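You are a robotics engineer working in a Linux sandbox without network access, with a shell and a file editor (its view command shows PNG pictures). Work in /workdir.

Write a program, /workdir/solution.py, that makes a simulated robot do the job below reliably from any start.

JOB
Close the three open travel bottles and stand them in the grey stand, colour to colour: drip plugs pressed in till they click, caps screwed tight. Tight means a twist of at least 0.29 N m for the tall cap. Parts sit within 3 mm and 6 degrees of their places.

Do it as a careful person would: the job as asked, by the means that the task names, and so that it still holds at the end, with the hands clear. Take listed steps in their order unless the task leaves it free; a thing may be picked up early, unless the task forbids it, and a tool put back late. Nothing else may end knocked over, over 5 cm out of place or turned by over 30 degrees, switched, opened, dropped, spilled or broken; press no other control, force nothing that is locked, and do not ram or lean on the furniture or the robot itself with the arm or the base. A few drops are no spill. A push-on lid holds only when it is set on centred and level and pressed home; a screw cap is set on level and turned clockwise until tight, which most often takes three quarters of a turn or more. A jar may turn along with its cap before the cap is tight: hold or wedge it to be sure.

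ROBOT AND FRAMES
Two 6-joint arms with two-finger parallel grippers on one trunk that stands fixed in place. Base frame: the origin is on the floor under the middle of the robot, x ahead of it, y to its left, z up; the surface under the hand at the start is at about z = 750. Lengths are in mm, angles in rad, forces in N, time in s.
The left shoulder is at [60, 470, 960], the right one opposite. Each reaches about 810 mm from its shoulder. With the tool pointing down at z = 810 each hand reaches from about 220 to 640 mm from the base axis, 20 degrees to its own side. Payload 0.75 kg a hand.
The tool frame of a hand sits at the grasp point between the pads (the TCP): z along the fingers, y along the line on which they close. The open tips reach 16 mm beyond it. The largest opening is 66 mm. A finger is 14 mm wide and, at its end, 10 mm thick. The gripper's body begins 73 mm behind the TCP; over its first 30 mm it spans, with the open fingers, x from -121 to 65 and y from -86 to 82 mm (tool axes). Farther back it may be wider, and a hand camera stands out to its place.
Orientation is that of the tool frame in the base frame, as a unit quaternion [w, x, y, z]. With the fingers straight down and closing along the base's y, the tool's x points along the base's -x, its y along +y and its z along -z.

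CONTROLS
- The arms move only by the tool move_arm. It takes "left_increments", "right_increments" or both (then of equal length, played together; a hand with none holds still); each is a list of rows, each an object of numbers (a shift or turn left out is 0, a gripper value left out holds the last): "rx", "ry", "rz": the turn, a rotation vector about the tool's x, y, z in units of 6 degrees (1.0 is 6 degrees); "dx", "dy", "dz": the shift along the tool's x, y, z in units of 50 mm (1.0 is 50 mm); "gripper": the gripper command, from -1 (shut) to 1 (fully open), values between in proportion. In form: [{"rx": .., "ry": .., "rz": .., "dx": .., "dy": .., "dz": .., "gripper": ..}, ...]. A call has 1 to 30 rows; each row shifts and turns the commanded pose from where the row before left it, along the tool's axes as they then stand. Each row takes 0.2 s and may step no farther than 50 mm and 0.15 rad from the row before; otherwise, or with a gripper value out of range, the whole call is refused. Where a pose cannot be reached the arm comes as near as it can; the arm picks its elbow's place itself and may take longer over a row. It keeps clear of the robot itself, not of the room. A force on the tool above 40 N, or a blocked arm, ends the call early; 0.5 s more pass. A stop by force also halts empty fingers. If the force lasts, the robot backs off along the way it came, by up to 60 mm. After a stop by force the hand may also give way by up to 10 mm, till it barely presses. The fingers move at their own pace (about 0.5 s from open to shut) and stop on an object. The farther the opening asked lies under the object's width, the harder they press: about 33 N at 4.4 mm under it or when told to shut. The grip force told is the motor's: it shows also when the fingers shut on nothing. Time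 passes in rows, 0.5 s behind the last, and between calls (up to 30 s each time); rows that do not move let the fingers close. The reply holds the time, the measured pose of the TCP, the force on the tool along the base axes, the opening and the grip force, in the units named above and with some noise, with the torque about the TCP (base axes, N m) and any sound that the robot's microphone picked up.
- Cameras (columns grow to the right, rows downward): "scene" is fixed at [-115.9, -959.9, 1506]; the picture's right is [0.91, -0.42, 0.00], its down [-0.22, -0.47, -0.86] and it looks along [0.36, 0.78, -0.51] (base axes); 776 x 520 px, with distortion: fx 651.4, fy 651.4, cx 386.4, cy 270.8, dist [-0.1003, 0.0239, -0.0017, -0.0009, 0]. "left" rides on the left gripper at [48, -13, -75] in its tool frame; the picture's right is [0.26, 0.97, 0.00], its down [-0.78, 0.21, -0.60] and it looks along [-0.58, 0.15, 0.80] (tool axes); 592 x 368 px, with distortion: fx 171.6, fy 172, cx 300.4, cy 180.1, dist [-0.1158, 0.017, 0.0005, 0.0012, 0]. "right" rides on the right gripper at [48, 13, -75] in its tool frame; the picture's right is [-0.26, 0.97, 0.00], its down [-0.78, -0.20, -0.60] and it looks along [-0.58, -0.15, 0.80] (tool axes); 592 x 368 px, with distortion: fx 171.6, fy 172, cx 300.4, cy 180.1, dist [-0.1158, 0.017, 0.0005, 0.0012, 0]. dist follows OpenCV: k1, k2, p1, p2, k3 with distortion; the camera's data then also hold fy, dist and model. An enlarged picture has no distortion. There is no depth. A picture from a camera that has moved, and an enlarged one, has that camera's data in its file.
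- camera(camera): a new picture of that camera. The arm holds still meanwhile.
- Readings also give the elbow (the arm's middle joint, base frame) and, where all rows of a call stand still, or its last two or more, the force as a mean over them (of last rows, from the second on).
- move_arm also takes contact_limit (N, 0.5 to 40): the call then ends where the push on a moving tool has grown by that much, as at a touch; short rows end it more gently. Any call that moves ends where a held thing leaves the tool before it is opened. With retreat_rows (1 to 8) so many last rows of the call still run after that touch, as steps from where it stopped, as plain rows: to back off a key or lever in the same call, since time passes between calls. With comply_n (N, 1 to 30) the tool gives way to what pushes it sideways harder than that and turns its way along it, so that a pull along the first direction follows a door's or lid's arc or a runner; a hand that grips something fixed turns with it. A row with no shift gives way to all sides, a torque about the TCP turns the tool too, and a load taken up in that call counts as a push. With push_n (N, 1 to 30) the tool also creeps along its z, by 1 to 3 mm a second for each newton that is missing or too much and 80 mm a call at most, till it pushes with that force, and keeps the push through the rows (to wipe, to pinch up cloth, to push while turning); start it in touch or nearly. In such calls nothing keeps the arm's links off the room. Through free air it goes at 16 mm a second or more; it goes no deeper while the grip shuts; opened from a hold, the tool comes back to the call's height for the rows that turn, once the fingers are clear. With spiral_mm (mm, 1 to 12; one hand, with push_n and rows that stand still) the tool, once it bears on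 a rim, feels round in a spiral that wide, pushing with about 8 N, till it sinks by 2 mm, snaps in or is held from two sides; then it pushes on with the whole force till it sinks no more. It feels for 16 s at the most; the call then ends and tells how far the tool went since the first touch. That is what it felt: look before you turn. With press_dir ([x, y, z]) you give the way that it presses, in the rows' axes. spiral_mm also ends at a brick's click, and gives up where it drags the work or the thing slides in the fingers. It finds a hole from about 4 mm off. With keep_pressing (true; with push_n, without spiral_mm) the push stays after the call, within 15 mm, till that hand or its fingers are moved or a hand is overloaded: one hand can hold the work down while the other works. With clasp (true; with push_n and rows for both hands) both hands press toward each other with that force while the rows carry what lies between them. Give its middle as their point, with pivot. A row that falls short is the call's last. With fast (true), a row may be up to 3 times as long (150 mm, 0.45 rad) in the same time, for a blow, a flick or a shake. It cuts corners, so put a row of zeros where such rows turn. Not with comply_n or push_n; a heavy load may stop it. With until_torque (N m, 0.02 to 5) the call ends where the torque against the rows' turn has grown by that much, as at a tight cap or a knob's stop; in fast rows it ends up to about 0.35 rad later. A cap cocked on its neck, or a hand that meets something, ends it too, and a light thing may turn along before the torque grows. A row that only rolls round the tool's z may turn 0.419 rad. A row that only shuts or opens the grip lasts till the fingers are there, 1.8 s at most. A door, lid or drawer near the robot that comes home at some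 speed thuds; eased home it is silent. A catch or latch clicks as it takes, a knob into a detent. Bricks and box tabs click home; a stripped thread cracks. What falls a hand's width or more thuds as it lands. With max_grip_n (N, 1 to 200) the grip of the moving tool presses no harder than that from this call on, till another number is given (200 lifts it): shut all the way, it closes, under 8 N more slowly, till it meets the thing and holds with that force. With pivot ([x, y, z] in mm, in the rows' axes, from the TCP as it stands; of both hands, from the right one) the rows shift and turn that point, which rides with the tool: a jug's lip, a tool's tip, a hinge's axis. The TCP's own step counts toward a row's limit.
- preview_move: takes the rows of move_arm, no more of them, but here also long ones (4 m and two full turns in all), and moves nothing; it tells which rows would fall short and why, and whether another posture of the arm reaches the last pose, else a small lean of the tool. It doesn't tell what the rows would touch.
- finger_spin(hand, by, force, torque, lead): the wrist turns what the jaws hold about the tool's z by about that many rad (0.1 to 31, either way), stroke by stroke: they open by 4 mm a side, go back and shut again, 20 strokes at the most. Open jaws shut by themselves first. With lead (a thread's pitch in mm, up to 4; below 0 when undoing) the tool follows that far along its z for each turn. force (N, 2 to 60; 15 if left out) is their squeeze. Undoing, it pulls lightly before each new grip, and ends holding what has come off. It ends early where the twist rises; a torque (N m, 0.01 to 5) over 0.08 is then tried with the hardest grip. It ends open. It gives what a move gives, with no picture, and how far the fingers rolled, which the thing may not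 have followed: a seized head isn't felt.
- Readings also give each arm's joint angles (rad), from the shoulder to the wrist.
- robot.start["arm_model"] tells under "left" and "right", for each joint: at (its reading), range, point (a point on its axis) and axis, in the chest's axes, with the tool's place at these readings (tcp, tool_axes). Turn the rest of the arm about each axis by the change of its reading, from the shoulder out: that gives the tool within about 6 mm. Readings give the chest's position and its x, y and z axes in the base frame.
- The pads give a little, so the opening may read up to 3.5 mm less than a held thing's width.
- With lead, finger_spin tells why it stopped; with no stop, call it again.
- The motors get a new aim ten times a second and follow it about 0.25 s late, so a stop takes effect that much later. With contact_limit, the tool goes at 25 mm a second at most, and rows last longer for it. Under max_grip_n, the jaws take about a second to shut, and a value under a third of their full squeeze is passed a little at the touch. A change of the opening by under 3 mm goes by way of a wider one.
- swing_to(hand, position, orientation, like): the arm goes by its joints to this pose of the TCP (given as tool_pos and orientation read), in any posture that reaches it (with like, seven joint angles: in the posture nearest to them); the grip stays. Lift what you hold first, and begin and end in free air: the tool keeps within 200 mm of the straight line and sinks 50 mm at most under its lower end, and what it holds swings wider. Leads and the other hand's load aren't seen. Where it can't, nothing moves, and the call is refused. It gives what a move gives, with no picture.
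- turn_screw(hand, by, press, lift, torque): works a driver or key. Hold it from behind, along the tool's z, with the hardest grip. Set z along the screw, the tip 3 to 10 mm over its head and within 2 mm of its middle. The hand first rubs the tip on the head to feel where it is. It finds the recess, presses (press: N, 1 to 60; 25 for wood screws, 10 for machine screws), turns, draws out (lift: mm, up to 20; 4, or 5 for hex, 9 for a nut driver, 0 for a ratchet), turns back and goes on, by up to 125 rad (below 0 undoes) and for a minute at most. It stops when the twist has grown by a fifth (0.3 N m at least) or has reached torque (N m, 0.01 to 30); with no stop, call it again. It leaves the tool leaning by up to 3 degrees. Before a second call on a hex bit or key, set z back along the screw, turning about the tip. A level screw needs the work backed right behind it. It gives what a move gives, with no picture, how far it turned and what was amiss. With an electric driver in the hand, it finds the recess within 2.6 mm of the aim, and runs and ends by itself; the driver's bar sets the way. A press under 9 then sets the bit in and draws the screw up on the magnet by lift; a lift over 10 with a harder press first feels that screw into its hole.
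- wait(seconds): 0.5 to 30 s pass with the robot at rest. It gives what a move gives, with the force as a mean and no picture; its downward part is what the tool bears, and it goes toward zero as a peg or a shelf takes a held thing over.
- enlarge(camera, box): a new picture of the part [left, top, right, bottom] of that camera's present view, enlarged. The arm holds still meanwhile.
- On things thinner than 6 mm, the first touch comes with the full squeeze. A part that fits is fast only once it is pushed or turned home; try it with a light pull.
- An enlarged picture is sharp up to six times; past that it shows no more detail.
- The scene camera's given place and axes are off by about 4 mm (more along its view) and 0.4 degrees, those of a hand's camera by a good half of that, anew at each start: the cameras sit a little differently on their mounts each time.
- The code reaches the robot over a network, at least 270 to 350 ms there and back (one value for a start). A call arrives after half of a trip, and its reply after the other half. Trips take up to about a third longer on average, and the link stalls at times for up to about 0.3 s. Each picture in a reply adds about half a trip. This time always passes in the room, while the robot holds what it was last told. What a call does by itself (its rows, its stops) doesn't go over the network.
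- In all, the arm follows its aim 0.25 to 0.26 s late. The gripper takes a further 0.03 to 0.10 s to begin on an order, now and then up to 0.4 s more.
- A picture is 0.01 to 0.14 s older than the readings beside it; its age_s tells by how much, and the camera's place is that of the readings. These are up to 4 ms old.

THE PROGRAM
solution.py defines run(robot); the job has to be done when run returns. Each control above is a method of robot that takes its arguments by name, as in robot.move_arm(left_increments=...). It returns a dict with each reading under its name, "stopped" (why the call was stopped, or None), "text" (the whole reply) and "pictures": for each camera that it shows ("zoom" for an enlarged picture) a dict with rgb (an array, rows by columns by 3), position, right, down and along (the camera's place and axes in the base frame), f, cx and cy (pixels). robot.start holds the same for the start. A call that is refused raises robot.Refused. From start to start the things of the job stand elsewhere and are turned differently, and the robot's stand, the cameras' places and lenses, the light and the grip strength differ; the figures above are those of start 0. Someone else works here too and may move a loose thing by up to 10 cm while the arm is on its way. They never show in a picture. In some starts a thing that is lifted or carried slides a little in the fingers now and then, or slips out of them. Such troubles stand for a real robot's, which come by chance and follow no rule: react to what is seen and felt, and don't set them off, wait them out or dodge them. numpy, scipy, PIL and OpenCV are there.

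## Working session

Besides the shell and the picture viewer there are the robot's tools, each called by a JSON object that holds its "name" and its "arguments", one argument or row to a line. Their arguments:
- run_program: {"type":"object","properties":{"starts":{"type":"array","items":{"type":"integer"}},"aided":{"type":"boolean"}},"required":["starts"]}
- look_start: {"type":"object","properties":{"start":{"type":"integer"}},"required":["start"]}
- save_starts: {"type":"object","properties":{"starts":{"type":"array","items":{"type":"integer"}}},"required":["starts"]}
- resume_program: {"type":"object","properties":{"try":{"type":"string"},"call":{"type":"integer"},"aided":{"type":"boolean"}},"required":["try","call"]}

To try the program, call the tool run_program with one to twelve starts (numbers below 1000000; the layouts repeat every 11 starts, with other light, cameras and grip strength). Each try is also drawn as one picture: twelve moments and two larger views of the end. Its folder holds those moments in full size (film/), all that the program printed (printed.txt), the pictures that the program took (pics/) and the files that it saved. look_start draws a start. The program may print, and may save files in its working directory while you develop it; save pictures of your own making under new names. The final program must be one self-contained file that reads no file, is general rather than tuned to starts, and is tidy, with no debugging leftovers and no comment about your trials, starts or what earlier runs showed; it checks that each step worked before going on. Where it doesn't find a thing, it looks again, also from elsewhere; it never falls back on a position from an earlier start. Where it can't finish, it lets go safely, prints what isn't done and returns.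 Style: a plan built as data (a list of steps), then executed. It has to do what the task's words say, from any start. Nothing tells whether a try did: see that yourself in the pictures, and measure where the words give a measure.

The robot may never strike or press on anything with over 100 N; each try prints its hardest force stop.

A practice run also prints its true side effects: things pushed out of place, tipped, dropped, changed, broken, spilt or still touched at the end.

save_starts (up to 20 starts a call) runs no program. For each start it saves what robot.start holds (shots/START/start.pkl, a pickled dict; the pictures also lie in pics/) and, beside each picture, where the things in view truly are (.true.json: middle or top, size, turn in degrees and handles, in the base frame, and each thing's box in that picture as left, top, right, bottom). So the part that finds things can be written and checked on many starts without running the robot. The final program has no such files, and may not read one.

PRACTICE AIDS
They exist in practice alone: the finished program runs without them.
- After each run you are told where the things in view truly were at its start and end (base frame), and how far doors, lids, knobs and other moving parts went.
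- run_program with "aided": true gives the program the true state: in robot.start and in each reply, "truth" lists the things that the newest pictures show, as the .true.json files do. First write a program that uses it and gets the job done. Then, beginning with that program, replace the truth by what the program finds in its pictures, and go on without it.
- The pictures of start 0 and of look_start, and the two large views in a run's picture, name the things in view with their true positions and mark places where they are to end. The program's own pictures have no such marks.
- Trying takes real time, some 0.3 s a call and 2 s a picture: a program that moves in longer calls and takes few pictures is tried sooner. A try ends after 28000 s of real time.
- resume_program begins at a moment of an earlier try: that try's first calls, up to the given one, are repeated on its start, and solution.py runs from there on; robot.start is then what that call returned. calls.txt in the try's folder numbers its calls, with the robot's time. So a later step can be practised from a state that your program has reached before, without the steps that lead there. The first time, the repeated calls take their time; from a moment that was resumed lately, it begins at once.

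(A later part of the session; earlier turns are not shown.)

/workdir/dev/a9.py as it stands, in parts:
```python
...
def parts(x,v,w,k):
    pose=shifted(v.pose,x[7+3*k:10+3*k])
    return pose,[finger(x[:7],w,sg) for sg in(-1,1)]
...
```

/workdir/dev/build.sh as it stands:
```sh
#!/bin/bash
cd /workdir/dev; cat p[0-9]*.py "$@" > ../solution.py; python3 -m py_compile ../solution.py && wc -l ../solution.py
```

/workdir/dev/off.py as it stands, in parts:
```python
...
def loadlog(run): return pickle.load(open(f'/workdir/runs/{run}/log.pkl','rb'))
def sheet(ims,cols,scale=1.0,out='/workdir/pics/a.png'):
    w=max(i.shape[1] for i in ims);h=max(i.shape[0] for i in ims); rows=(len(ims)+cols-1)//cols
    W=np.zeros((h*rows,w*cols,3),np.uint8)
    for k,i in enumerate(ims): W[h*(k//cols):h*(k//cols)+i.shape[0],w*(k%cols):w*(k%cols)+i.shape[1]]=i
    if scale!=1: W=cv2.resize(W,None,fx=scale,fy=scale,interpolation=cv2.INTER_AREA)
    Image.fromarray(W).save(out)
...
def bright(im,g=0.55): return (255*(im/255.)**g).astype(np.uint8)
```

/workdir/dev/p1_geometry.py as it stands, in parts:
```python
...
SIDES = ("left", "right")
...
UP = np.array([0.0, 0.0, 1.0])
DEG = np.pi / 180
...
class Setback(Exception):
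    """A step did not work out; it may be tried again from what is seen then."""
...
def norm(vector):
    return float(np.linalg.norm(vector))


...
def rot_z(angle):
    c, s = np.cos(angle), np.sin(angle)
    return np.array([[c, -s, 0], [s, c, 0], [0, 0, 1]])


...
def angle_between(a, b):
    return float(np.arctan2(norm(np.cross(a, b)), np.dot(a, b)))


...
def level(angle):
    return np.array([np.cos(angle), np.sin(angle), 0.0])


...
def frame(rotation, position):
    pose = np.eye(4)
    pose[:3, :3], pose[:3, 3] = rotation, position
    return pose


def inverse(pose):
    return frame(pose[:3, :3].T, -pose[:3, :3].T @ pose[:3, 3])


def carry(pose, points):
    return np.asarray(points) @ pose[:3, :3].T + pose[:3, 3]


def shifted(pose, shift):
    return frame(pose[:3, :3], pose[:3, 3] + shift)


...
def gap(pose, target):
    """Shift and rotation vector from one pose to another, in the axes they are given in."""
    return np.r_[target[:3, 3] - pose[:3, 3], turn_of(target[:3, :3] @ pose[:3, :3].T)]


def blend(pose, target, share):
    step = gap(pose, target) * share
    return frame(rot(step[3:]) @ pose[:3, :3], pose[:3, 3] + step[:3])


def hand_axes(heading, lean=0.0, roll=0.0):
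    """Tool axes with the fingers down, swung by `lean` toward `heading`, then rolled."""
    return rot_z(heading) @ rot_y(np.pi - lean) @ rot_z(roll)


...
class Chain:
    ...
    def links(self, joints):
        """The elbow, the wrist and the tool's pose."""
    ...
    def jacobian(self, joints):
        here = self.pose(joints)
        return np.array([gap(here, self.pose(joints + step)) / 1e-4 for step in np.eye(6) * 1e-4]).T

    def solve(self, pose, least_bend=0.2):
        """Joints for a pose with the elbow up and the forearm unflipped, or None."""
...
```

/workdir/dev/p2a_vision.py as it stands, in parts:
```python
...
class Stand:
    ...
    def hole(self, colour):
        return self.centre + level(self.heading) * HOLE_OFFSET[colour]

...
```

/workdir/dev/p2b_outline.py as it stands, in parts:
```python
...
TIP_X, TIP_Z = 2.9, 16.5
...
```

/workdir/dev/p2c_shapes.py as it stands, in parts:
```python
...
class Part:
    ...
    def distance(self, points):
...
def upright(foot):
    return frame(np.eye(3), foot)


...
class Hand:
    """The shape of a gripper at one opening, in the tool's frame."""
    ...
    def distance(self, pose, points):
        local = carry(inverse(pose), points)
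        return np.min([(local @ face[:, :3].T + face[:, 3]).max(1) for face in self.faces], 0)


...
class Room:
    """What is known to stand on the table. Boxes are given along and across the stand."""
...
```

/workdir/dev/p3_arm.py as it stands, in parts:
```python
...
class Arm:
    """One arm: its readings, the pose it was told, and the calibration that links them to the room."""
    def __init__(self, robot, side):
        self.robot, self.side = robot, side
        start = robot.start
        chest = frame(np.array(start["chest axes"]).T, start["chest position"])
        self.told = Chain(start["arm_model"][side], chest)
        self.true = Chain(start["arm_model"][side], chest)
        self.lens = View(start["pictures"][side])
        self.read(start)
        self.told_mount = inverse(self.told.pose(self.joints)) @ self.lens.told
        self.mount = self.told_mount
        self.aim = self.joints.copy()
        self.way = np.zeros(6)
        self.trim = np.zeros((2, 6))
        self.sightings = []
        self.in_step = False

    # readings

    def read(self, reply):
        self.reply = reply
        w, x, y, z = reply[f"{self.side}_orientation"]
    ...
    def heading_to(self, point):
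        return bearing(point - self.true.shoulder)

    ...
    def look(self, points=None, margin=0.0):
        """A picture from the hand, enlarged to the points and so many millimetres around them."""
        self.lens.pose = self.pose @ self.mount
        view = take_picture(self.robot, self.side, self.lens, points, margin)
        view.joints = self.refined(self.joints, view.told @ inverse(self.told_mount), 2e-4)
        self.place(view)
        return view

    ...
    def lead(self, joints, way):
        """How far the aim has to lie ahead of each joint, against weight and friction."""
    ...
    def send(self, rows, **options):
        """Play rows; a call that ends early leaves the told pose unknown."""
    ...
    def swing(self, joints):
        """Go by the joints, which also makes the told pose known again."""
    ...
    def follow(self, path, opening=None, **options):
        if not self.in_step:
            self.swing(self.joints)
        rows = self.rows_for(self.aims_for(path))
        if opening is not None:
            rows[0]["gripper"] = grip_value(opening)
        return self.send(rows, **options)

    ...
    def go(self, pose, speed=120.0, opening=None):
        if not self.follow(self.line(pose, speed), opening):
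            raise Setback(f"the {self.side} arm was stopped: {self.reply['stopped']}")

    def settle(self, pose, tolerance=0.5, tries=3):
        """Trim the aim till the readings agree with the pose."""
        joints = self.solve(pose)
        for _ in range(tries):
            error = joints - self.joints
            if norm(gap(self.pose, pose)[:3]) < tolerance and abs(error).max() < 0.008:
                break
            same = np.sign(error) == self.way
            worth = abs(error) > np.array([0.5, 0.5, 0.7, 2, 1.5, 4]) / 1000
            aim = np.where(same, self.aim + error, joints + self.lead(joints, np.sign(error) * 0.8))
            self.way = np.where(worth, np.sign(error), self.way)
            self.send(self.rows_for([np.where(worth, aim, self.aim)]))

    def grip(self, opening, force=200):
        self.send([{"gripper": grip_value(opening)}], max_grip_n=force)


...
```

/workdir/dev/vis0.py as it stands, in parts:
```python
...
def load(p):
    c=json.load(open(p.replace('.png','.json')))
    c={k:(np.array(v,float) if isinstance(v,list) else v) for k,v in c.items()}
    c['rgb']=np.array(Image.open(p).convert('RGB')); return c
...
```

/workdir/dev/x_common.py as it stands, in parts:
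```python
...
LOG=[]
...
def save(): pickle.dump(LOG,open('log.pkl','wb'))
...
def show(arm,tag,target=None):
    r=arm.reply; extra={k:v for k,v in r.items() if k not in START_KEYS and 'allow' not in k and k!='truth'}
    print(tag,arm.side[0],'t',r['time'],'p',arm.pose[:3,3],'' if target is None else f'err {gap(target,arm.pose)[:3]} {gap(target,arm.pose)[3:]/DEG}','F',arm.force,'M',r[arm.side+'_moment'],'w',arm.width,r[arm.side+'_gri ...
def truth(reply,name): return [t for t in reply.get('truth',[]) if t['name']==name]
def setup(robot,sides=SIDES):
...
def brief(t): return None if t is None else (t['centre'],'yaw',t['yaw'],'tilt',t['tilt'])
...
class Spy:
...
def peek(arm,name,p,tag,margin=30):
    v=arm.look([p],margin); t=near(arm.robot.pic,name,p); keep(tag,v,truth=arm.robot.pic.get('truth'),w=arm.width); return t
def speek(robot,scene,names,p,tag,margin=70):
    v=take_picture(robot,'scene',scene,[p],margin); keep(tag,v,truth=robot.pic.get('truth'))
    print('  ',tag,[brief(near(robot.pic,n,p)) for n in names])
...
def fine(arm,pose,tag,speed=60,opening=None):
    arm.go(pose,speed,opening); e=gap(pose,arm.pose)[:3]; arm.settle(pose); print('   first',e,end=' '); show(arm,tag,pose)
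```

```bash
cd /workdir/dev; sed -i '8d' p1_geometry.py; sed -i 's/RING_HOLDERS = .*/RING_HOLDERS = ((-136, 5), (-183, -34), (-183, 46))/' p2c_shapes.py; head -9 p1_geometry.py | tail -5
cat > p4_paths.py <<'E'


# ---------------------------------------------------------------- moving clear of things

def segment_distance(points, a, b):
    share = np.clip((points - a) @ (b - a) / ((b - a) @ (b - a)), 0, 1)
    return np.linalg.norm(points - a - share[:, None] * (b - a), axis=1)


def body_points(arm, joints, opening):
    """Points over the gripper and along the forearm."""
    elbow, wrist, tool = arm.true.links(joints)
    forearm = wrist + np.outer(np.linspace(0, 0.7, 5), elbow - wrist) - UP * 35
    return np.r_[carry(tool, Hand(arm.side, round(opening)).skin), forearm]


def gap_to_arm(points, arm, joints, opening):
    """The least distance of points from an arm in a posture."""
    elbow, wrist, tool = arm.true.links(joints)
    near = points[segment_distance(points, wrist, tool[:3, 3]) < 170]
    least = Hand(arm.side, round(opening)).distance(tool, near).min() if len(near) else 45.0
    return min(least, segment_distance(points, wrist, elbow).min() - 45,
               segment_distance(points, elbow, arm.true.shoulder).min() - 55)


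def reach_for(arm, pose):
    """Joints for a pose, drawn in toward the shoulder as far as the arm's length demands."""
    inward = -level(arm.heading_to(pose[:3, 3]))
    for back in range(0, 130, 10):
        joints = arm.true.solve(shifted(pose, inward * back), 0.35)
        if joints is not None:
            return joints
    return None


def steady(path, most=0.35):
    """Whether a path of joints is complete and without jumps."""
    return all(q is not None for q in path) and abs(np.diff(path, axis=0)).max() < most


def joint_leg(arm, start, end):
    count = int(max(abs(end - start).max() / 0.1,
                    norm(gap(arm.true.pose(start), arm.true.pose(end))[:3]) / 22)) + 1
    return [start + (end - start) * share for share in np.linspace(0, 1, count + 1)]


def straight_leg(arm, start, end):
    first, last = arm.true.pose(start), arm.true.pose(end)
    step = gap(first, last)
    count = int(max(norm(step[3:]) / 0.1, norm(step[:3]) / 22)) + 1
    leg = [start] + [arm.true.solve(blend(first, last, (k + 1) / count), 0.1) for k in range(count)]
    return leg if steady(leg) and abs(np.array(leg)[:, 4]).min() > 0.25 else None


class Mover:
    """Finds and follows ways for the arms through the room."""

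    def __init__(self, arms, room):
        self.arms, self.room = arms, room

    def other(self, arm):
        return self.arms[SIDES[1 - SIDES.index(arm.side)]]

    def clearance(self, arm, joints, opening, load=None, ignore=(), alone=False):
        """Room left around an arm and its load, which is a part posed in the tool's frame."""
        points = body_points(arm, joints, opening)
        if load is not None:
            points = np.r_[points, carry(arm.true.pose(joints), load.points())]
        least = self.room.clearance(points, ignore)
        if alone:
            return least
        other = self.other(arm)
        return min(least, gap_to_arm(points, other, other.joints, other.width) - 3)

    def route(self, arm, start, goal, opening, load=None, alone=False):
        """Legs of joints from one posture to another, as low as is safe, or None."""
        ends = [self.clearance(arm, q, opening, load, alone=alone) for q in (start, goal)]
        spots = [arm.true.pose(q)[:3, 3] for q in (start, goal)]

        def safe(joints):
            pose = arm.true.pose(joints)
            need = min([14.0] + [end - 1 + 0.15 * norm(pose[:3, 3] - spot) for end, spot in zip(ends, spots)])
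            spills = load is not None and load.kind == "bottle" and arm.keeps_level and (
                angle_between(pose[:3, :3] @ load.axis, UP) > 12 * DEG)
            return not spills and self.clearance(arm, joints, opening, load, alone=alone) >= need

        def leg(a, b):
            for option in (straight_leg(arm, a, b), joint_leg(arm, a, b)):
                if option is not None and all(safe(q) for q in option[1:]):
                    return option
            return None

        def raised(joints, height):
            pose = arm.true.pose(joints)
            return joints if pose[2, 3] > height - 5 else reach_for(arm, shifted(pose, UP * (height - pose[2, 3])))

        detours = [[]] + [[raised(start, z), raised(goal, z)] for z in (870, 900, 930, 960, 1000, 1040)]
        detours += [[raised(start, z), arm.rest, raised(goal, z)] for z in (940, 1020)]
        for detour in detours:
            if any(q is None for q in detour):
                continue
            stops, legs = [start, *detour, goal], []
            for a, b in zip(stops, stops[1:]):
                if abs(a - b).max() > 1e-6:
                    legs.append(leg(a, b))
                    if legs[-1] is None:
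                        break
            else:
                return legs
        return None

    def travel(self, arm, goal, opening=None):
        width = arm.width if opening is None else max(opening, arm.width)
        legs = self.route(arm, arm.joints, goal, width, arm.load)
        if legs is None:
            raise Setback(f"the {arm.side} arm has no clear way")
        for leg in legs:
            arm.run_leg(leg)
        if opening is not None and abs(opening - arm.width) > 3:
            arm.grip(opening)

    def rest(self, arm):
        if abs(arm.joints - arm.rest).max() > 0.05:
            self.travel(arm, arm.rest)
E
python3 - <<'E'
s=open('p3_arm.py').read()
s=s.replace('''        self.in_step = False

    # readings''','''        self.in_step = False
        self.load = None
        self.keeps_level = True
        self.rest = self.told.solve(frame(hand_axes(0), self.told.shoulder * [1, 1, 0] + [290, 0, 1030]))

    # readings''')
s=s.replace('''    def settle(self''','''    def run_leg(self, leg):
        """Follow a leg of a route; past a straight wrist the joints have to be told."""
        leg = np.array(leg)
        if abs(leg[:, 4]).min() > 0.25:
            shares = np.linspace(0, 1, int(len(leg) * 0.8) + 3)[1:]
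            places = (shares - np.sin(2 * np.pi * shares) / (2 * np.pi) * 0.3) * (len(leg) - 1)
            self.follow(np.array([np.interp(places, np.arange(len(leg)), q) for q in leg.T]).T)
        else:
            for joints in leg[::-7][::-1][int((len(leg) - 1) % 7 == 0):]:
                self.swing(joints)
                if self.reply["stopped"]:
                    break
        if self.reply["stopped"]:
            raise Setback(f"the {self.side} arm was stopped: {self.reply['stopped']}")
        if abs(self.joints - leg[-1]).max() > 0.06:
            self.swing(leg[-1])

    def settle(self''')
open('p3_arm.py','w').write(s)
s=open('x_common.py').read()
s+='''
_rd=Arm.read
STATES=[]
def _read(self,reply):
    _rd(self,reply)
    if hasattr(self,'aim'): STATES.append([self,reply['time'],self.joints.copy(),None,self.force,self.moment,self.way.copy(),self.width])
    odd={k:v for k,v in reply.items() if k not in globals().get('START_KEYS',reply) and not any(w in k for w in('allow','truth','mean force'))}
    if odd: print('   >>',reply['time'],odd)
Arm.read=_read
def state(a,tag): LOG.append(dict(tag='state',what=tag,side=a.side,joints=a.joints.copy(),aim=a.aim.copy(),force=a.force,moment=a.moment,way=a.way.copy(),J=a.told.jacobian(a.joints),lead=a.lead(a.joints,0*a.way)))
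def grasp(h,bite,lean,flip=0,x=TIP_X):
    R=hand_axes(0,lean*DEG,np.pi*flip); return frame(R,UP*h-R@[x,0,TIP_Z-bite])
'''
s=s.replace("    r=arm.reply; extra=","    state(arm,tag); r=arm.reply; extra=").replace("r['stopped'] or '',extra or '')","r['stopped'] or '')")
open('x_common.py','w').write(s)
E
cat > x3.py <<'E'
def run(robot):
    robot=Spy(robot)
    try: body(robot)
    finally: save()
def find(a,name,p):
    for k in range(3):
        v=a.look(); t=near(robot_pic(a),name,p); b=np.array(t['centre'],float)
        if norm(b-p)<3: return b
        p=b; print('moved',b); a.send([{}]*3)
    return b
def robot_pic(a): return a.robot.pic
def body(robot):
    arms,stand,scene=setup(robot,('left','right'))
    a=arms['right']; H=arms['left']; A=np.array
    room=Room(stand); M=Mover(arms,room)
    P=lambda k,c,p:room.parts.setdefault((k,c),Part(k,c,upright(A(p,float))))
    P('bottle','blue',[399,142,750]);P('bottle','green',[546,-169,756]);pb=P('bottle','pink',[437,-260,756]);pp=P('plug','pink',[458,-42,756]);pc=P('cap','pink',[313,-300,756]);P('plug','green',[330,-152,756]);P('cap','green',[455,64,756])
    def at(foot,g): return frame(rot_z(a.heading_to(foot)),foot)@g
    def pick(part,name,g,opening):
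        for k in range(3):
            M.travel(a,a.solve(shifted(at(part.foot,g),UP*50)),opening); b=find(a,name,part.middle); moved=norm(b-part.middle)>3; part.pose=upright(b-UP*(part.length/2-0.4*(part.kind!='bottle')))
            if not moved: break
        fine(a,at(part.foot,g),'at'); a.grip(0); show(a,'shut'); del room.parts[part.kind,part.colour]; a.load=Part(part.kind,part.colour,inverse(a.pose)@part.pose)
        a.go(shifted(a.pose,UP*45),80)
    def drop(part,foot,opening):
        a.grip(opening); a.load=None; part.pose=upright(foot); room.parts[part.kind,part.colour]=part; a.go(shifted(a.pose,UP*45),80)
    g=grasp(56,8,0); pick(pb,'banded',g,52); foot=stand.hole('pink')-UP*20
    M.travel(a,a.solve(at(foot+UP*35,g))); fine(a,at(foot+UP*24,g),'over'); a.go(at(foot-UP,g),30); show(a,'in'); drop(pb,foot,52)
    b=find(a,'banded',pb.middle); foot=b-UP*46; pb.pose=upright(foot); print('bottle',b)
    g=grasp(10.7+4*.94+5.2*.34,4,20); pick(pp,'plug',g,28); seat=foot+UP*83.8
    M.travel(a,a.solve(at(seat+UP*25,g))); t=peek(a,'plug',seat+UP*36,'heldplug',25); off=(A(t['centre'])-carry(a.pose,a.load.middle))*[1,1,0]; print('off',off); seat=seat-off*.7
    fine(a,at(seat+UP*11,g),'over'); a.go(at(seat,g),20); show(a,'seat',at(seat,g))
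    for dz in (3,6,9,12,16,20,25,30,36):
        a.follow([a.solve(at(seat-UP*dz-level(a.heading_to(seat))*max(dz-4,0)*.28,g))]*2); show(a,f'dz{dz}',at(seat,g))
        if 'click' in a.reply['text']: break
    t=peek(a,'plug',seat+UP*10,'press',25); print('   ',brief(t),brief(near(robot.pic,'banded',seat)))
    a.follow([a.solve(at(seat,g))]*2); show(a,'eased',at(seat,g)); drop(pp,seat,28); t=peek(a,'plug',seat+UP*10,'plugged',25); print('   ',brief(t))
    g=grasp(23,7,0,0,0); pick(pc,'cap',g,46); seat=foot+UP*81
    M.travel(a,a.solve(at(seat+UP*35,g))); fine(a,at(seat+UP*27,g),'over'); a.go(at(seat-UP*2,g),25); show(a,'seat',at(seat,g)); a.follow([a.solve(at(seat+UP*1,g))]); drop(pc,seat,46)
    t=peek(a,'cap',seat+UP*16,'capped',30); print('   ',brief(t),brief(near(robot.pic,'banded',seat)))
    M.travel(a,a.solve(frame(hand_axes(.5),[350,-300,960])))
    print('MARK',robot.n)
    hp=frame(rot_z(-60*DEG),foot)@grasp(42,13,74)
    M.travel(H,H.solve(shifted(hp,UP*30-level(-60*DEG)*45)),50); H.go(shifted(hp,UP*6-level(-60*DEG)*20)); fine(H,hp,'hold'); t=peek(H,'banded',foot+UP*50,'hold',40); H.grip(0); show(H,'holding',hp); peek(H,'banded',foot+UP*70,'holding',50)
    print(brief(near(robot.pic,'banded',seat)))
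    w=lambda az,dz=0:frame(rot_z(az*DEG),seat+UP*dz)@grasp(23,7,20,0,0)
    M.travel(a,a.solve(w(160,40)),44)
    done=False
    for stroke in range(9):
        if stroke: a.follow([a.solve(w(az,1)) for az in range(88,161,6)])
        fine(a,w(160,1),'start'); a.grip(0); show(a,'shut')
        for az in range(150,79,-10):
            a.follow([a.solve(w(az+5,-3)),a.solve(w(az,-3))]); state(a,'turn'); state(H,'turnH')
            if a.reply['stopped']: print(a.reply['stopped'])
            H.read(a.reply)
            print('    az',az,'lag',round(gap(w(az),a.pose)[5]/DEG,1),'z',round(gap(w(az),a.pose)[2],1),'M',a.moment[2],'MH',H.moment[2],'F',a.force,a.width)
            if a.moment[2]>.25 or 'crack' in a.reply['text']:
                t=peek(a,'cap',seat+UP*16,'turn',30); print('     ',brief(t),brief(near(robot.pic,'banded',seat)))
        t=peek(a,'cap',seat+UP*16,'turn',30); print('stroke',stroke,brief(t),brief(near(robot.pic,'banded',seat)))
        a.follow([a.joints]); a.grip(44)
        if a.moment[2]>.25 and stroke>6: break
    speek(robot,scene,['cap'],seat,'both',200)
    a.go(w(85,50)); H.grip(50); H.go(shifted(hp,UP*30-level(-60*DEG)*45))
E
./build.sh x_common.py x3.py
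```

```text
import itertools
from dataclasses import dataclass, field, replace
from functools import lru_cache

import cv2
1146 ../solution.py
```

{"name": "run_program", "arguments": {
  "starts": [12],
  "aided": true
}}

```text
start 12: the program ran to its end; ended at 463 s after 313 calls; force stops 0; side effects: none; picture: runs/009_start12/film.png
truly, at the start (base frame, mm): blue-banded bottle middle [399.0, 142.0, 796.0], turned 174.0 degrees; pink-banded bottle middle [437.0, -260.0, 802.0], turned -65.0 degrees; green-banded bottle middle [546.0, -169.0, 802.0], turned -29.0 degrees; drip plug middle [447.0, -361.0, 759.0], turned -141.0 degrees; tall cap middle [589.0, -53.0, 766.0], turned -98.0 degrees; drip plug middle [458.0, -42.0, 767.0], turned 66.0 degrees; tall cap middle [313.0, -300.0, 772.0], turned 130.0 degrees; drip plug middle [330.0, -152.0, 767.0], turned -41.0 degrees; tall cap middle [455.0, 64.0, 772.0], turned -22.0 degrees; bottle stand middle [398.0, -111.0, 769.0], turned -90.0 degrees; bottle board middle [433.0, -121.0, 758.0], turned -90.0 degrees; lens box middle [358.0, 385.0, 759.0], turned -86.0 degrees; wipes box middle [463.0, 380.0, 758.0], turned -95.0 degrees
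truly, at the end (base frame, mm): blue-banded bottle middle [399.0, 142.0, 796.0], turned 174.0 degrees; pink-banded bottle middle [399.0, -111.0, 808.0], turned -78.0 degrees; green-banded bottle middle [546.0, -169.0, 802.0], turned -29.0 degrees; drip plug middle [447.0, -361.0, 759.0], turned -141.0 degrees; tall cap middle [589.0, -53.0, 766.0], turned -98.0 degrees; drip plug middle [399.0, -111.0, 858.0], turned 34.0 degrees; tall cap middle [399.0, -111.0, 856.0], turned 27.0 degrees; drip plug middle [330.0, -152.0, 767.0], turned -41.0 degrees; tall cap middle [455.0, 64.0, 772.0], turned -22.0 degrees; bottle stand middle [398.0, -112.0, 769.0], turned -90.0 degrees; bottle board middle [433.0, -121.0, 758.0], turned -90.0 degrees; bottle leaflet middle [771.0, -93.0, 883.0], turned -92.0 degrees
0.6 1.3] 28.1
      ([396.0, -109.0, 858.0], 'yaw', 28.0, 'tilt', 2) ([397.0, -110.0, 810.0], 'yaw', -77.0, 'tilt', 2)
    az 100 lag 1.5 z -0.7 M 0.83 MH -0.63 F [2.5 0.1 3.5] 27.4
      ([397.0, -108.0, 858.0], 'yaw', 27.0, 'tilt', 2) ([398.0, -110.0, 810.0], 'yaw', -77.0, 'tilt', 2)
    az 90 lag 1.4 z -0.9 M 0.6 MH -0.56 F [3.7 3.4 1. ] 28.2
      ([396.0, -108.0, 858.0], 'yaw', 27.0, 'tilt', 3) ([398.0, -110.0, 810.0], 'yaw', -77.0, 'tilt', 3)
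    az 80 lag 1.6 z -1.0 M 0.65 MH -0.55 F [4.5 3.4 0. ] 28.1
      ([396.0, -109.0, 858.0], 'yaw', 27.0, 'tilt', 3) ([397.0, -110.0, 810.0], 'yaw', -77.0, 'tilt', 3)
stroke 7 ([396.0, -109.0, 858.0], 'yaw', 27.0, 'tilt', 3) ([397.0, -110.0, 810.0], 'yaw', -77.0, 'tilt', 3)
   first [ 0.1 -1.  -1.5] start r t 438.1 p [ 401.3 -113.9  872.9] err [ 0.3 -1.8 -3. ] [-0.3 -0.1 -0. ] F [1.2 0.9 1. ] M [-0.02, -0.03, 0.05] w 43.5 0.1 
shut r t 439.4 p [ 400.6 -112.6  873. ]  F [-2.  -2.   1.1] M [0.12, -0.13, -0.15] w 27.6 32.8 
    az 150 lag 1.9 z -2.0 M 0.81 MH -0.67 F [4.7 4.3 1.3] 27.9
      ([395.0, -111.0, 859.0], 'yaw', 27.0, 'tilt', 2) ([396.0, -111.0, 811.0], 'yaw', -78.0, 'tilt', 2)
    az 140 lag 1.6 z -2.0 M 0.63 MH -0.57 F [3.8 3.6 0.3] 27.9
      ([396.0, -110.0, 859.0], 'yaw', 27.0, 'tilt', 2) ([397.0, -111.0, 811.0], 'yaw', -77.0, 'tilt', 2)
    az 130 lag 1.1 z -2.1 M 0.67 MH -0.56 F [4.3 3.8 0.1] 27.3
      ([396.0, -110.0, 859.0], 'yaw', 27.0, 'tilt', 2) ([397.0, -111.0, 811.0], 'yaw', -77.0, 'tilt', 2)
    az 120 lag 1.7 z -2.1 M 0.78 MH -0.64 F [ 5.1  3.4 -0.3] 27.8
      ([395.0, -110.0, 859.0], 'yaw', 27.0, 'tilt', 2) ([397.0, -111.0, 811.0], 'yaw', -78.0, 'tilt', 2)
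    az 110 lag 1.4 z -2.0 M 0.57 MH -0.47 F [4.7 2.8 0.1] 27.8
      ([396.0, -110.0, 859.0], 'yaw', 27.0, 'tilt', 2) ([397.0, -111.0, 811.0], 'yaw', -78.0, 'tilt', 2)
    az 100 lag 1.4 z -1.7 M 0.79 MH -0.69 F [ 4.   1.4 -0.3] 27.2
      ([396.0, -109.0, 859.0], 'yaw', 27.0, 'tilt', 2) ([398.0, -111.0, 811.0], 'yaw', -77.0, 'tilt', 2)
    az 90 lag 1.8 z -2.0 M 0.66 MH -0.61 F [ 4.3  2.6 -0.6] 27.6
      ([396.0, -109.0, 859.0], 'yaw', 27.0, 'tilt', 2) ([398.0, -110.0, 811.0], 'yaw', -78.0, 'tilt', 2)
    az 80 lag 1.9 z -1.9 M 0.71 MH -0.6 F [ 4.1  3.4 -0.8] 27.6
      ([395.0, -110.0, 859.0], 'yaw', 27.0, 'tilt', 2) ([397.0, -111.0, 811.0], 'yaw', -78.0, 'tilt', 2)
stroke 8 ([395.0, -110.0, 859.0], 'yaw', 27.0, 'tilt', 2) ([397.0, -111.0, 811.0], 'yaw', -78.0, 'tilt', 2)
   both [([396.0, -109.0, 859.0], 'yaw', 27.0, 'tilt', 2)]
```

```bash
cd /workdir; cut -c1-200 runs/009_start12/printed.txt | sed 's/   first \[[^]]*\]//' | head -102; cd dev; python3 - <<'E'
exec(open('off.py').read())
L=loadlog('009_start12')
sheet([bright(d['rgb'],.7) for d in L if d['tag'] in('both','hold','holding')]+[bright([d for d in L if d['tag']=='turn'][0]['rgb'],.7)],2,0.8)
E
```

```text
fingers [ 1.  -2.6 -0.7]
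left 8 res [0.3 0.3 0.5 0.1 0.3 0.3] zero [ -0.6   5.1   0.6  10.3 -15.1  54.1] mount [ 1.1 -2.7 -0.6]
fingers [ 1.1  2.9 -2.2]
right 8 res [0.6 0.4 0.4 0.3 0.4 0.1] zero [ -1.8   0.4   0.4  38.2 -11.3  12.1] mount [ 1.   3.  -2.1]
 at r t 112.7 p [ 439.4 -258.4  820.1] err [-0.1  0.2 -0.4] [-0.1 -0.   0.2] F [-0.1 -0.5 -2.7] M [-0.01, -0.11, -0.02] w 52.1 0.1 
shut r t 114.4 p [ 439.4 -258.5  820.5]  F [-0.9  0.2 -0.4] M [0.01, -0.03, -0.05] w 34.0 32.5 
 over r t 124.2 p [ 397.9 -109.1  848.8] err [-2.1 -0.3 -1.7] [-0.2  0.2 -0. ] F [ 3.8  5.  -2. ] M [-0.06, 0.05, 0.04] w 34.0 33.1 
in r t 126.4 p [ 399.5 -109.1  826.5]  F [-1.2 -0.9  6.2] M [-0.09, 0.09, -0.04] w 34.0 33.1 
bottle [ 398. -111.  808.]
 at r t 141.7 p [457.2 -43.2 784.8] err [ 0.2 -0.  -0. ] [-0.1  0.1  0. ] F [ 0.2 -0.2 -2.3] M [0.02, -0.06, -0.02] w 28.0 0.1 
shut r t 142.9 p [456.9 -42.7 785.3]  F [ 0.9  1.6 -0.1] M [-0.03, -0.01, -0.04] w 11.3 33.3 
off [-0.5  0.5  0. ]
 over r t 155.0 p [ 397.3 -111.5  885.7] err [ 0.1  0.9 -0.1] [0.2 0.  0.2] F [ 3.2  3.  -1.3] M [0.0, 0.03, -0.07] w 11.2 33.5 
seat r t 157.0 p [ 397.2 -112.   875.9] err [-0.   0.5  1.2] [ 0.3 -0.2  0. ] F [-0.1 -0.2  3.8] M [-0.01, 0.12, 0.0] w 11.2 33.2 
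dz3 r t 158.4 p [ 397.7 -111.2  875.9] err [0.4 1.2 1.1] [ 0.5 -0.4  0.1] F [ 0.6 -0.7  6.1] M [-0.01, 0.07, -0.01] w 11.3 32.7 
   >> 159.8 {'heard': 'snap'}
dz6 r t 159.8 p [ 398.8 -110.8  874.8] err [ 1.5  1.7 -0. ] [ 0.8 -0.7  0.1] F [-0.1  0.5 10.7] M [-0.04, 0.12, 0.08] w 11.2 33.2 
dz9 r t 161.1 p [ 399.2 -110.   874.9] err [2.  2.4 0.1] [ 1.1 -1.   0.1] F [-1.6 -0.9 12.4] M [-0.04, 0.15, 0.02] w 11.4 33.3 
dz12 r t 162.4 p [ 399.7 -109.6  874.8] err [2.5 2.9 0. ] [ 1.5 -1.3  0. ] F [-0.6 -0.4 13.8] M [-0.04, 0.08, 0.02] w 11.4 33.2 
dz16 r t 163.7 p [ 400.8 -109.   874.8] err [3.6 3.4 0. ] [ 1.9 -1.7 -0.2] F [-0.4  0.7 16. ] M [-0.04, 0.12, 0.02] w 11.4 33.3 
dz20 r t 165.2 p [ 401.8 -108.6  874.4] err [ 4.5  3.9 -0.4] [ 2.1 -2.3  0. ] F [-0.9  0.2 17.9] M [-0.03, 0.12, 0.04] w 11.4 33.4 
dz25 r t 166.7 p [ 402.6 -107.2  874.5] err [ 5.4  5.3 -0.3] [ 2.6 -2.7 -0. ] F [-1.3 -1.  22.3] M [-0.01, 0.06, 0.0] w 11.4 33.4 
dz30 r t 167.9 p [ 403.3 -106.4  873.8] err [ 6.  6. -1.] [ 3.1 -3.1 -0. ] F [-0.2 -0.2 23.3] M [0.02, 0.08, 0.02] w 11.4 32.7 
dz36 r t 169.2 p [ 404.1 -105.5  872.8] err [ 6.9  7.  -2. ] [ 3.9 -3.7  0. ] F [-0.7 -0.5 27.2] M [-0.02, 0.11, -0.01] w 11.4 32.7 
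    ([405.0, -104.0, 858.0], 'yaw', 61.0, 'tilt', 6) ([401.0, -108.0, 809.0], 'yaw', -51.0, 'tilt', 6)
eased r t 171.2 p [ 398.2 -110.5  872.3] err [ 0.9  2.  -2.4] [ 0.1 -0.2  0.3] F [-0.1 -0.8 -0.4] M [0.12, -0.14, -0.01] w 11.4 33.3 
    ([398.0, -111.0, 858.0], 'yaw', 60.0, 'tilt', 0)
 at r t 185.9 p [ 313.  -300.4  788. ] err [ 0.  -0.4 -0.4] [ 0.  -0.  -0.2] F [ 2.4  1.8 -1.8] M [0.0, 0.02, 0.03] w 45.7 0.0 
shut r t 187.2 p [ 312.9 -300.4  788.1]  F [2.6 1.6 0. ] M [0.06, -0.04, 0.02] w 27.7 33.0 
 over r t 201.4 p [ 396.6 -111.6  903. ] err [-1.4 -0.6  0.5] [-0.1  0.   0. ] F [-2.3 -3.5 -1.2] M [-0.03, -0.09, -0.01] w 27.7 32.7 
seat r t 204.3 p [ 397.9 -112.   875. ] err [-0.1 -1.  -0.5] [0.1 0.  0.2] F [-0.1  1.9  7.3] M [-0.14, 0.17, -0.05] w 27.7 33.1 
    ([398.0, -112.0, 860.0], 'yaw', 142.0, 'tilt', 0) ([398.0, -112.0, 808.0], 'yaw', -52.0, 'tilt', 0)
MARK 116
 hold l t 227.8 p [ 396.6 -107.5  806.4] err [-0.1  1.3 -1.4] [ 0.2 -0.1  0.2] F [ 2.7 -4.7 -3. ] M [-0.09, -0.04, -0.01] w 50.2 0.1 
holding l t 230.1 p [ 397.  -107.1  806.1] err [ 0.3  1.7 -1.7] [ 0.4 -0.1  0.1] F [ 1.5 -3.6 -0.2] M [0.04, 0.0, -0.07] w 33.5 33.3 
([399.0, -111.0, 808.0], 'yaw', -52.0, 'tilt', 0)
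 start r t 241.8 p [ 401.8 -112.9  876.3] err [ 0.8 -0.8  0.4] [-0.2 -0.1 -0.1] F [-4.  -2.9 -0.4] M [0.1, -0.06, 0.01] w 45.8 0.1 
shut r t 243.1 p [ 402.3 -112.5  876.9]  F [-3.5 -2.2  0.8] M [0.0, 0.03, 0.07] w 27.3 33.2 
    az 150 lag 0.0 z 1.1 M 0.07 MH -0.01 F [4.7 4.2 3.5] 27.3
    az 140 lag 0.0 z 1.0 M 0.12 MH -0.02 F [4.  2.7 3.8] 27.3
    az 130 lag 0.1 z 0.9 M 0.11 MH -0.04 F [3.6 2.8 3.5] 27.3
    az 120 lag -0.1 z 0.8 M 0.14 MH 0.04 F [4.4 3.1 3. ] 27.3
    az 110 lag 0.2 z 0.7 M 0.1 MH -0.03 F [3.9 2.6 2.9] 27.3
    az 100 lag -0.1 z 0.7 M 0.1 MH -0.02 F [3.3 2.  2.8] 27.3
    az 90 lag 0.1 z 0.5 M 0.08 MH 0.02 F [3.4 3.1 2.2] 27.3
    az 80 lag 0.2 z 0.6 M 0.09 MH 0.0 F [3.4 3.3 1.8] 27.3
stroke 0 ([398.0, -111.0, 860.0], 'yaw', 64.0, 'tilt', 1) ([399.0, -110.0, 808.0], 'yaw', -51.0, 'tilt', 1)
 start r t 265.0 p [ 400.3 -111.2  875.3] err [-0.8  0.9 -0.6] [ 0.1  0.2 -0. ] F [-2.7 -1.3  0.5] M [0.0, -0.06, 0.04] w 44.2 0.1 
shut r t 266.2 p [ 400.5 -111.3  875.3]  F [-5.3 -4.2  1.7] M [0.21, -0.27, 0.05] w 27.4 32.6 
    az 150 lag 0.1 z -0.6 M 0.09 MH -0.04 F [3.6 3.9 2.5] 27.4
    az 140 lag 0.4 z -0.7 M 0.1 MH -0.04 F [4.1 4.3 1.4] 27.4
    az 130 lag 0.0 z -0.8 M 0.09 MH 0.02 F [4.6 5.5 0.6] 27.4
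    az 120 lag 0.5 z -0.9 M 0.13 MH -0.02 F [3.5 4.2 1.1] 27.4
    az 110 lag 0.1 z -0.8 M 0.09 MH 0.0 F [4.  3.9 0.5] 27.4
    az 100 lag 0.6 z -0.5 M 0.06 MH 0.03 F [4.2 4.1 0.7] 27.4
    az 90 lag 0.6 z -0.8 M 0.09 MH -0.04 F [ 3.6  3.7 -0.4] 27.4
    az 80 lag 0.2 z -0.8 M 0.05 MH 0.01 F [ 4.3  3.4 -0.1] 27.4
stroke 1 ([397.0, -110.0, 860.0], 'yaw', -15.0, 'tilt', 1) ([398.0, -110.0, 809.0], 'yaw', -50.0, 'tilt', 1)
 start r t 288.6 p [ 400.8 -111.4  876.9] err [-0.2  0.7  1. ] [ 0.1 -0.  -0.2] F [0.  0.4 0.9] M [-0.04, 0.03, 0.1] w 43.7 0.1 
shut r t 290.4 p [ 400.8 -111.4  877.1]  F [-2.8 -2.4  0.9] M [-0.04, -0.12, 0.0] w 27.5 33.0 
    az 150 lag 0.3 z 1.3 M 0.12 MH 0.0 F [3.8 4.1 3. ] 27.5
    az 140 lag 0.4 z 0.9 M 0.13 MH -0.04 F [3.4 2.8 3.1] 27.5
    az 130 lag 0.0 z 0.6 M 0.07 MH 0.01 F [4.5 2.9 1.9] 27.5
    az 120 lag 0.4 z 0.6 M 0.12 MH -0.02 F [3.  3.4 1. ] 27.5
    az 110 lag 0.4 z 0.7 M 0.08 MH 0.01 F [3.9 4.7 1.5] 27.5
    az 100 lag 0.4 z 0.6 M 0.12 MH 0.0 F [3.6 3.1 1.4] 27.5
    az 90 lag 0.3 z 0.4 M 0.07 MH -0.03 F [ 4.1  3.6 -0.1] 27.5
    az 80 lag 0.3 z 0.5 M 0.06 MH 0.01 F [4.1 3.6 1.2] 27.5
stroke 2 ([398.0, -110.0, 860.0], 'yaw', -95.0, 'tilt', 1) ([399.0, -110.0, 810.0], 'yaw', -49.0, 'tilt', 1)
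 start r t 309.9 p [ 400.7 -112.2  876.1] err [-0.3 -0.   0.2] [0.  0.  0.3] F [-2.6 -3.4 -0.6] M [-0.08, 0.0, -0.03] w 43.8 0.0 
shut r t 311.1 p [ 401.2 -111.4  876.4]  F [-5.  -4.9  0.2] M [-0.02, -0.04, -0.1] w 27.3 33.0 
    az 150 lag 0.2 z 1.3 M 0.09 MH -0.03 F [4.9 4.2 1.7] 27.3
    az 140 lag 0.1 z 1.0 M 0.12 MH -0.03 F [4.8 4.2 1.8] 27.3
    az 130 lag 0.2 z 0.9 M 0.1 MH -0.03 F [3.3 4.  0.8] 27.3
    az 120 lag 0.2 z 0.8 M 0.12 MH -0.05 F [4.1 5.  1.5] 27.3
    az 110 lag 0.1 z 0.8 M 0.09 MH -0.03 F [4.  3.5 0.3] 27.3
    az 100 lag 0.4 z 0.8 M 0.1 MH 0.01 F [4.5 3.9 0.3] 27.3
    az 90 lag 0.2 z 0.8 M 0.05 MH -0.04 F [ 3.4  3.4 -0.3] 27.3
    az 80 lag 0.2 z 0.5 M 0.09 MH 0.03 F [3.6 2.9 1.8] 27.3
stroke 3 ([398.0, -110.0, 860.0], 'yaw', -175.0, 'tilt', 1) ([398.0, -110.0, 810.0], 'yaw', -49.0, 'tilt', 1)
 start r t 332.5 p [ 400.4 -112.6  873.1] err [-0.6 -0.5 -2.8] [-0.4 -0.   0.2] F [ 5.5  4.7 -1.4] M [-0.03, -0.04, 0.01] w 44.4 0.0 
shut r t 334.2 p [ 399.8 -112.7  873.7]  F [2.1 2.4 1. ] M [0.08, -0.14, -0.07] w 27.8 33.1 
    az 150 lag -0.0 z -1.1 M 0.12 MH -0.02 F [5.2 4.4 1.4] 27.8
    az 140 lag 0.0 z -1.4 M 0.09 MH 0.02 F [4.4 5.1 0. ] 27.8
    az 130 lag 0.2 z -1.5 M 0.11 MH 0.0 F [ 5.6  4.4 -0.5] 27.8
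    az 120 lag 0.1 z -1.4 M 0.1 MH -0.01 F [4.6 4.  0.1] 27.8
    az 110 lag -0.1 z -1.7 M 0.09 MH -0.02 F [4.9 5.1 0.5] 27.8
    az 100 lag 0.1 z -1.7 M 0.08 MH 0.01 F [5.2 3.5 0.2] 27.8
    az 90 lag 0.3 z -1.6 M 0.09 MH -0.06 F [ 4.3  4.4 -0.3] 27.8
    az 80 lag 0.1 z -1.9 M 0.08 MH 0.0 F [4.9 3.3 0.7] 27.8
stroke 4 ([397.0, -111.0, 860.0], 'yaw', 106.0, 'tilt', 1) ([398.0, -111.0, 812.0], 'yaw', -49.0, 'tilt', 1)
 start r t 356.0 p [ 401.5 -112.7  875.6] err [ 0.4 -0.5 -0.3] [ 0.   0.1 -0.1] F [ 0.9  1.  -2.2] M [0.03, -0.11, 0.01] w 43.7 0.0 
shut r t 357.2 p [ 401.2 -112.9  876.3]  F [0.2 0.7 0.2] M [-0.05, -0.07, -0.04] w 27.7 33.2 
    az 150 lag -0.2 z 0.8 M 0.11 MH 0.02 F [5.4 4.  2.8] 27.7
    az 140 lag -0.2 z 0.6 M 0.09 MH 0.02 F [4.9 4.3 2.3] 27.7
    az 130 lag 0.2 z 0.3 M 0.23 MH -0.19 F [4.7 2.8 0.9] 27.7
    az 120 lag 0.5 z 0.0 M 0.34 MH -0.24 F [5.2 2.8 2.6] 27.7
      ([397.0, -111.0, 860.0], 'yaw', 66.0, 'tilt', 2) ([398.0, -111.0, 812.0], 'yaw', -48.0, 'tilt', 2)
    az 110 lag 0.7 z -0.1 M 0.32 MH -0.33 F [4.7 2.1 0.6] 27.6
      ([397.0, -111.0, 859.0], 'yaw', 57.0, 'tilt', 1) ([399.0, -111.0, 812.0], 'yaw', -48.0, 'tilt', 1)
    az 100 lag 1.2 z -0.4 M 0.6 MH -0.54 F [3.3 1.5 1.3] 27.6
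      ([397.0, -110.0, 859.0], 'yaw', 56.0, 'tilt', 2) ([399.0, -111.0, 811.0], 'yaw', -48.0, 'tilt', 2)
```

View /workdir/pics/a.png

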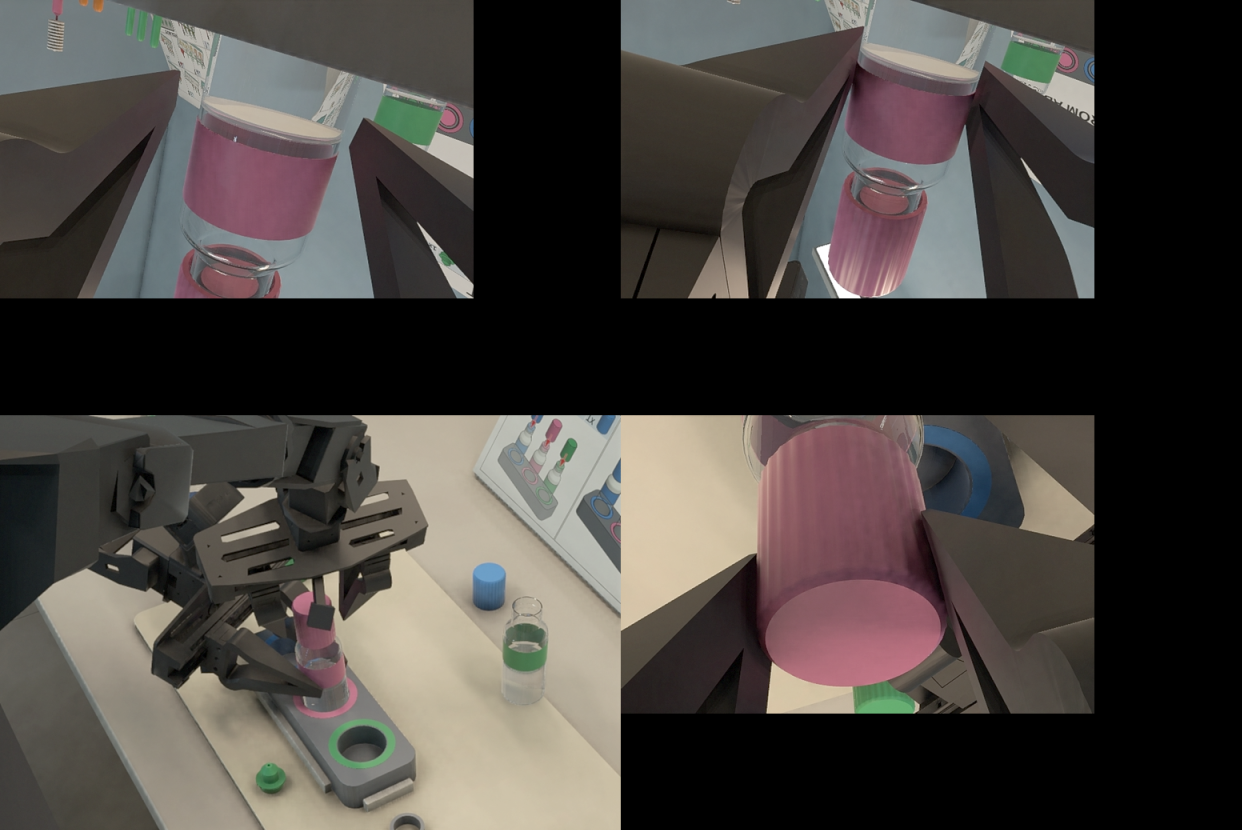

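```bash
cd /workdir; cut -c1-160 runs/009_start12/printed.txt | sed 's/   first \[[^]]*\]//' | sed -n '103,135p'; grep ">>" runs/009_start12/printed.txt; cd dev; cat > a16.py <<'E'
exec(open('off.py').read())
np.set_printoptions(precision=3)
L=[d for d in loadlog('009_start12') if d['tag']=='state' and d['side']=='right' and not any(w in d['what'] for w in('shut','eased'))]
E=np.array([d['aim']-d['joints']-d['lead'] for d in L]); T=np.array([-d['J'].T@np.r_[d['force']/1000,d['moment']] for d in L])
for j in range(6):
    A=np.c_[E[:,j],np.ones(len(E))]; x=np.linalg.lstsq(A,T[:,j],rcond=None)[0]; print(j,x,(T[:,j]-A@x).std(),T[:,j].std())
for d,e,t in zip(L,E,T):
    if d['what'].startswith('dz') : print(d['what'],e*1000,t)
E
python3 a16.py
```

```text
    az 90 lag 1.6 z -0.5 M 0.71 MH -0.63 F [4.3 1.7 1.9] 27.7
      ([397.0, -110.0, 859.0], 'yaw', 56.0, 'tilt', 1) ([399.0, -111.0, 811.0], 'yaw', -48.0, 'tilt', 1)
    az 80 lag 1.2 z -0.4 M 0.6 MH -0.54 F [4.3 3.3 0.3] 27.7
      ([396.0, -111.0, 859.0], 'yaw', 56.0, 'tilt', 2) ([398.0, -111.0, 811.0], 'yaw', -48.0, 'tilt', 2)
stroke 5 ([396.0, -111.0, 859.0], 'yaw', 56.0, 'tilt', 2) ([398.0, -111.0, 811.0], 'yaw', -48.0, 'tilt', 2)
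 start r t 382.0 p [ 400.3 -114.1  874.8] err [-0.8 -2.  -1.1] [-0.3  0.3  0.1] F [1.  0.5 1.1] M [0.1, 0.01, -0.01] w 43.6 0.0 
shut r t 383.8 p [ 399.8 -113.9  874.8]  F [-2.  -0.7  1.3] M [0.05, -0.13, -0.05] w 27.6 32.7 
    az 150 lag 2.0 z -0.6 M 0.84 MH -0.76 F [5.1 2.7 1.4] 27.8
      ([397.0, -111.0, 860.0], 'yaw', 56.0, 'tilt', 2) ([398.0, -111.0, 812.0], 'yaw', -49.0, 'tilt', 2)
    az 140 lag 1.5 z -0.9 M 0.67 MH -0.54 F [3.9 2.1 1.2] 27.7
      ([397.0, -111.0, 859.0], 'yaw', 56.0, 'tilt', 2) ([398.0, -111.0, 811.0], 'yaw', -49.0, 'tilt', 2)
    az 130 lag 1.8 z -0.8 M 0.85 MH -0.73 F [4.4 3.6 0.9] 27.1
      ([396.0, -111.0, 859.0], 'yaw', 56.0, 'tilt', 2) ([398.0, -111.0, 811.0], 'yaw', -49.0, 'tilt', 2)
    az 120 lag 1.3 z -1.1 M 0.6 MH -0.49 F [4.9 2.3 0.7] 27.1
      ([396.0, -110.0, 859.0], 'yaw', 48.0, 'tilt', 2) ([397.0, -111.0, 811.0], 'yaw', -57.0, 'tilt', 2)
    az 110 lag 0.9 z -1.3 M 0.38 MH -0.28 F [3.7 2.9 0.9] 27.1
      ([396.0, -109.0, 859.0], 'yaw', 37.0, 'tilt', 2) ([397.0, -110.0, 811.0], 'yaw', -67.0, 'tilt', 2)
    az 100 lag 1.9 z -1.6 M 0.8 MH -0.67 F [ 4.7  2.8 -0.2] 27.1
      ([396.0, -110.0, 859.0], 'yaw', 28.0, 'tilt', 2) ([397.0, -111.0, 811.0], 'yaw', -76.0, 'tilt', 2)
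    az 90 lag 2.0 z -1.7 M 0.74 MH -0.58 F [ 3.6  3.9 -1.2] 28.0
      ([396.0, -110.0, 859.0], 'yaw', 28.0, 'tilt', 2) ([397.0, -111.0, 811.0], 'yaw', -77.0, 'tilt', 2)
    az 80 lag 1.9 z -1.4 M 0.66 MH -0.52 F [ 5.9  5.  -1.1] 27.4
      ([395.0, -110.0, 859.0], 'yaw', 28.0, 'tilt', 2) ([397.0, -111.0, 811.0], 'yaw', -77.0, 'tilt', 2)
stroke 6 ([395.0, -110.0, 859.0], 'yaw', 28.0, 'tilt', 2) ([396.0, -111.0, 811.0], 'yaw', -77.0, 'tilt', 2)
 start r t 409.5 p [ 400.4 -112.8  875.8] err [-0.6 -0.6 -0.1] [-0.2  0.1  0. ] F [-0.7 -0.5 -2.8] M [-0.01, -0.04, -0.02] w 43.8 0.0 
shut r t 411.3 p [ 400.9 -111.6  876. ]  F [3.  1.7 0.3] M [-0.11, 0.1, -0.15] w 27.6 32.8 
    az 150 lag 1.5 z 0.5 M 0.78 MH -0.61 F [3.9 4.  2.9] 27.6
      ([396.0, -110.0, 859.0], 'yaw', 28.0, 'tilt', 2) ([397.0, -111.0, 811.0], 'yaw', -77.0, 'tilt', 2)
    az 140 lag 1.3 z 0.3 M 0.52 MH -0.42 F [4.1 4.7 2.1] 27.8
      ([396.0, -110.0, 859.0], 'yaw', 28.0, 'tilt', 2) ([397.0, -110.0, 811.0], 'yaw', -77.0, 'tilt', 2)
    az 130 lag 1.5 z -0.1 M 0.76 MH -0.7 F [3.9 1.8 2.4] 27.5
      ([396.0, -110.0, 858.0], 'yaw', 28.0, 'tilt', 2) ([397.0, -110.0, 810.0], 'yaw', -77.0, 'tilt', 2)
    az 120 lag 1.6 z -0.5 M 0.66 MH -0.61 F [5.1 2.5 1.3] 28.1
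   >> 159.8 {'heard': 'snap'}
0 [31.443  0.052] 0.2840958430439423 0.32358484520438546
1 [149.674   1.624] 1.266805164398481 2.4501113527474856
2 [162.101   0.978] 0.6259730402861571 1.4845039389493944
3 [20.219 -0.087] 0.19256185946133922 0.2245903493423837
4 [-5.736  0.753] 0.4998629729814961 0.5007339606408965
5 [22.11  -0.014] 0.14652063962630274 0.2764103027853251
dz3 [ 3.955 20.039  6.295 -4.544  1.445  7.533] [ 0.463  2.947  1.897  0.101  0.334 -0.023]
dz6 [-4.285 21.691  8.875 -3.368  4.685  7.734] [-0.286  5.209  3.488 -0.01   0.695  0.057]
dz9 [-4.579 24.855 14.037 -3.79   2.947  7.716] [-0.292  5.865  3.336 -0.078  0.425 -0.007]
dz12 [-4.488 29.387 15.577 -3.768  5.852  7.545] [-0.101  6.705  4.214  0.025  0.785  0.009]
dz16 [-4.159 33.904 21.003 -1.764  5.681  1.879] [-0.404  7.87   5.253 -0.056  1.126 -0.001]
dz20 [-4.943 38.318 25.421  4.904  6.333 -9.095] [-0.435  8.78   5.665 -0.036  1.176  0.014]
dz25 [-5.199 44.229 32.058  6.717  6.496 -8.963] [-0.131 10.965  6.82   0.043  1.398 -0.013]
dz30 [-5.274 50.262 35.871  6.955  8.166 -9.465] [-0.024 11.611  7.642  0.062  1.777 -0.01 ]
dz36 [-4.225 58.096 38.198  1.659 14.496 -4.148] [-0.074 13.501  8.74   0.032  2.02  -0.035]
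```

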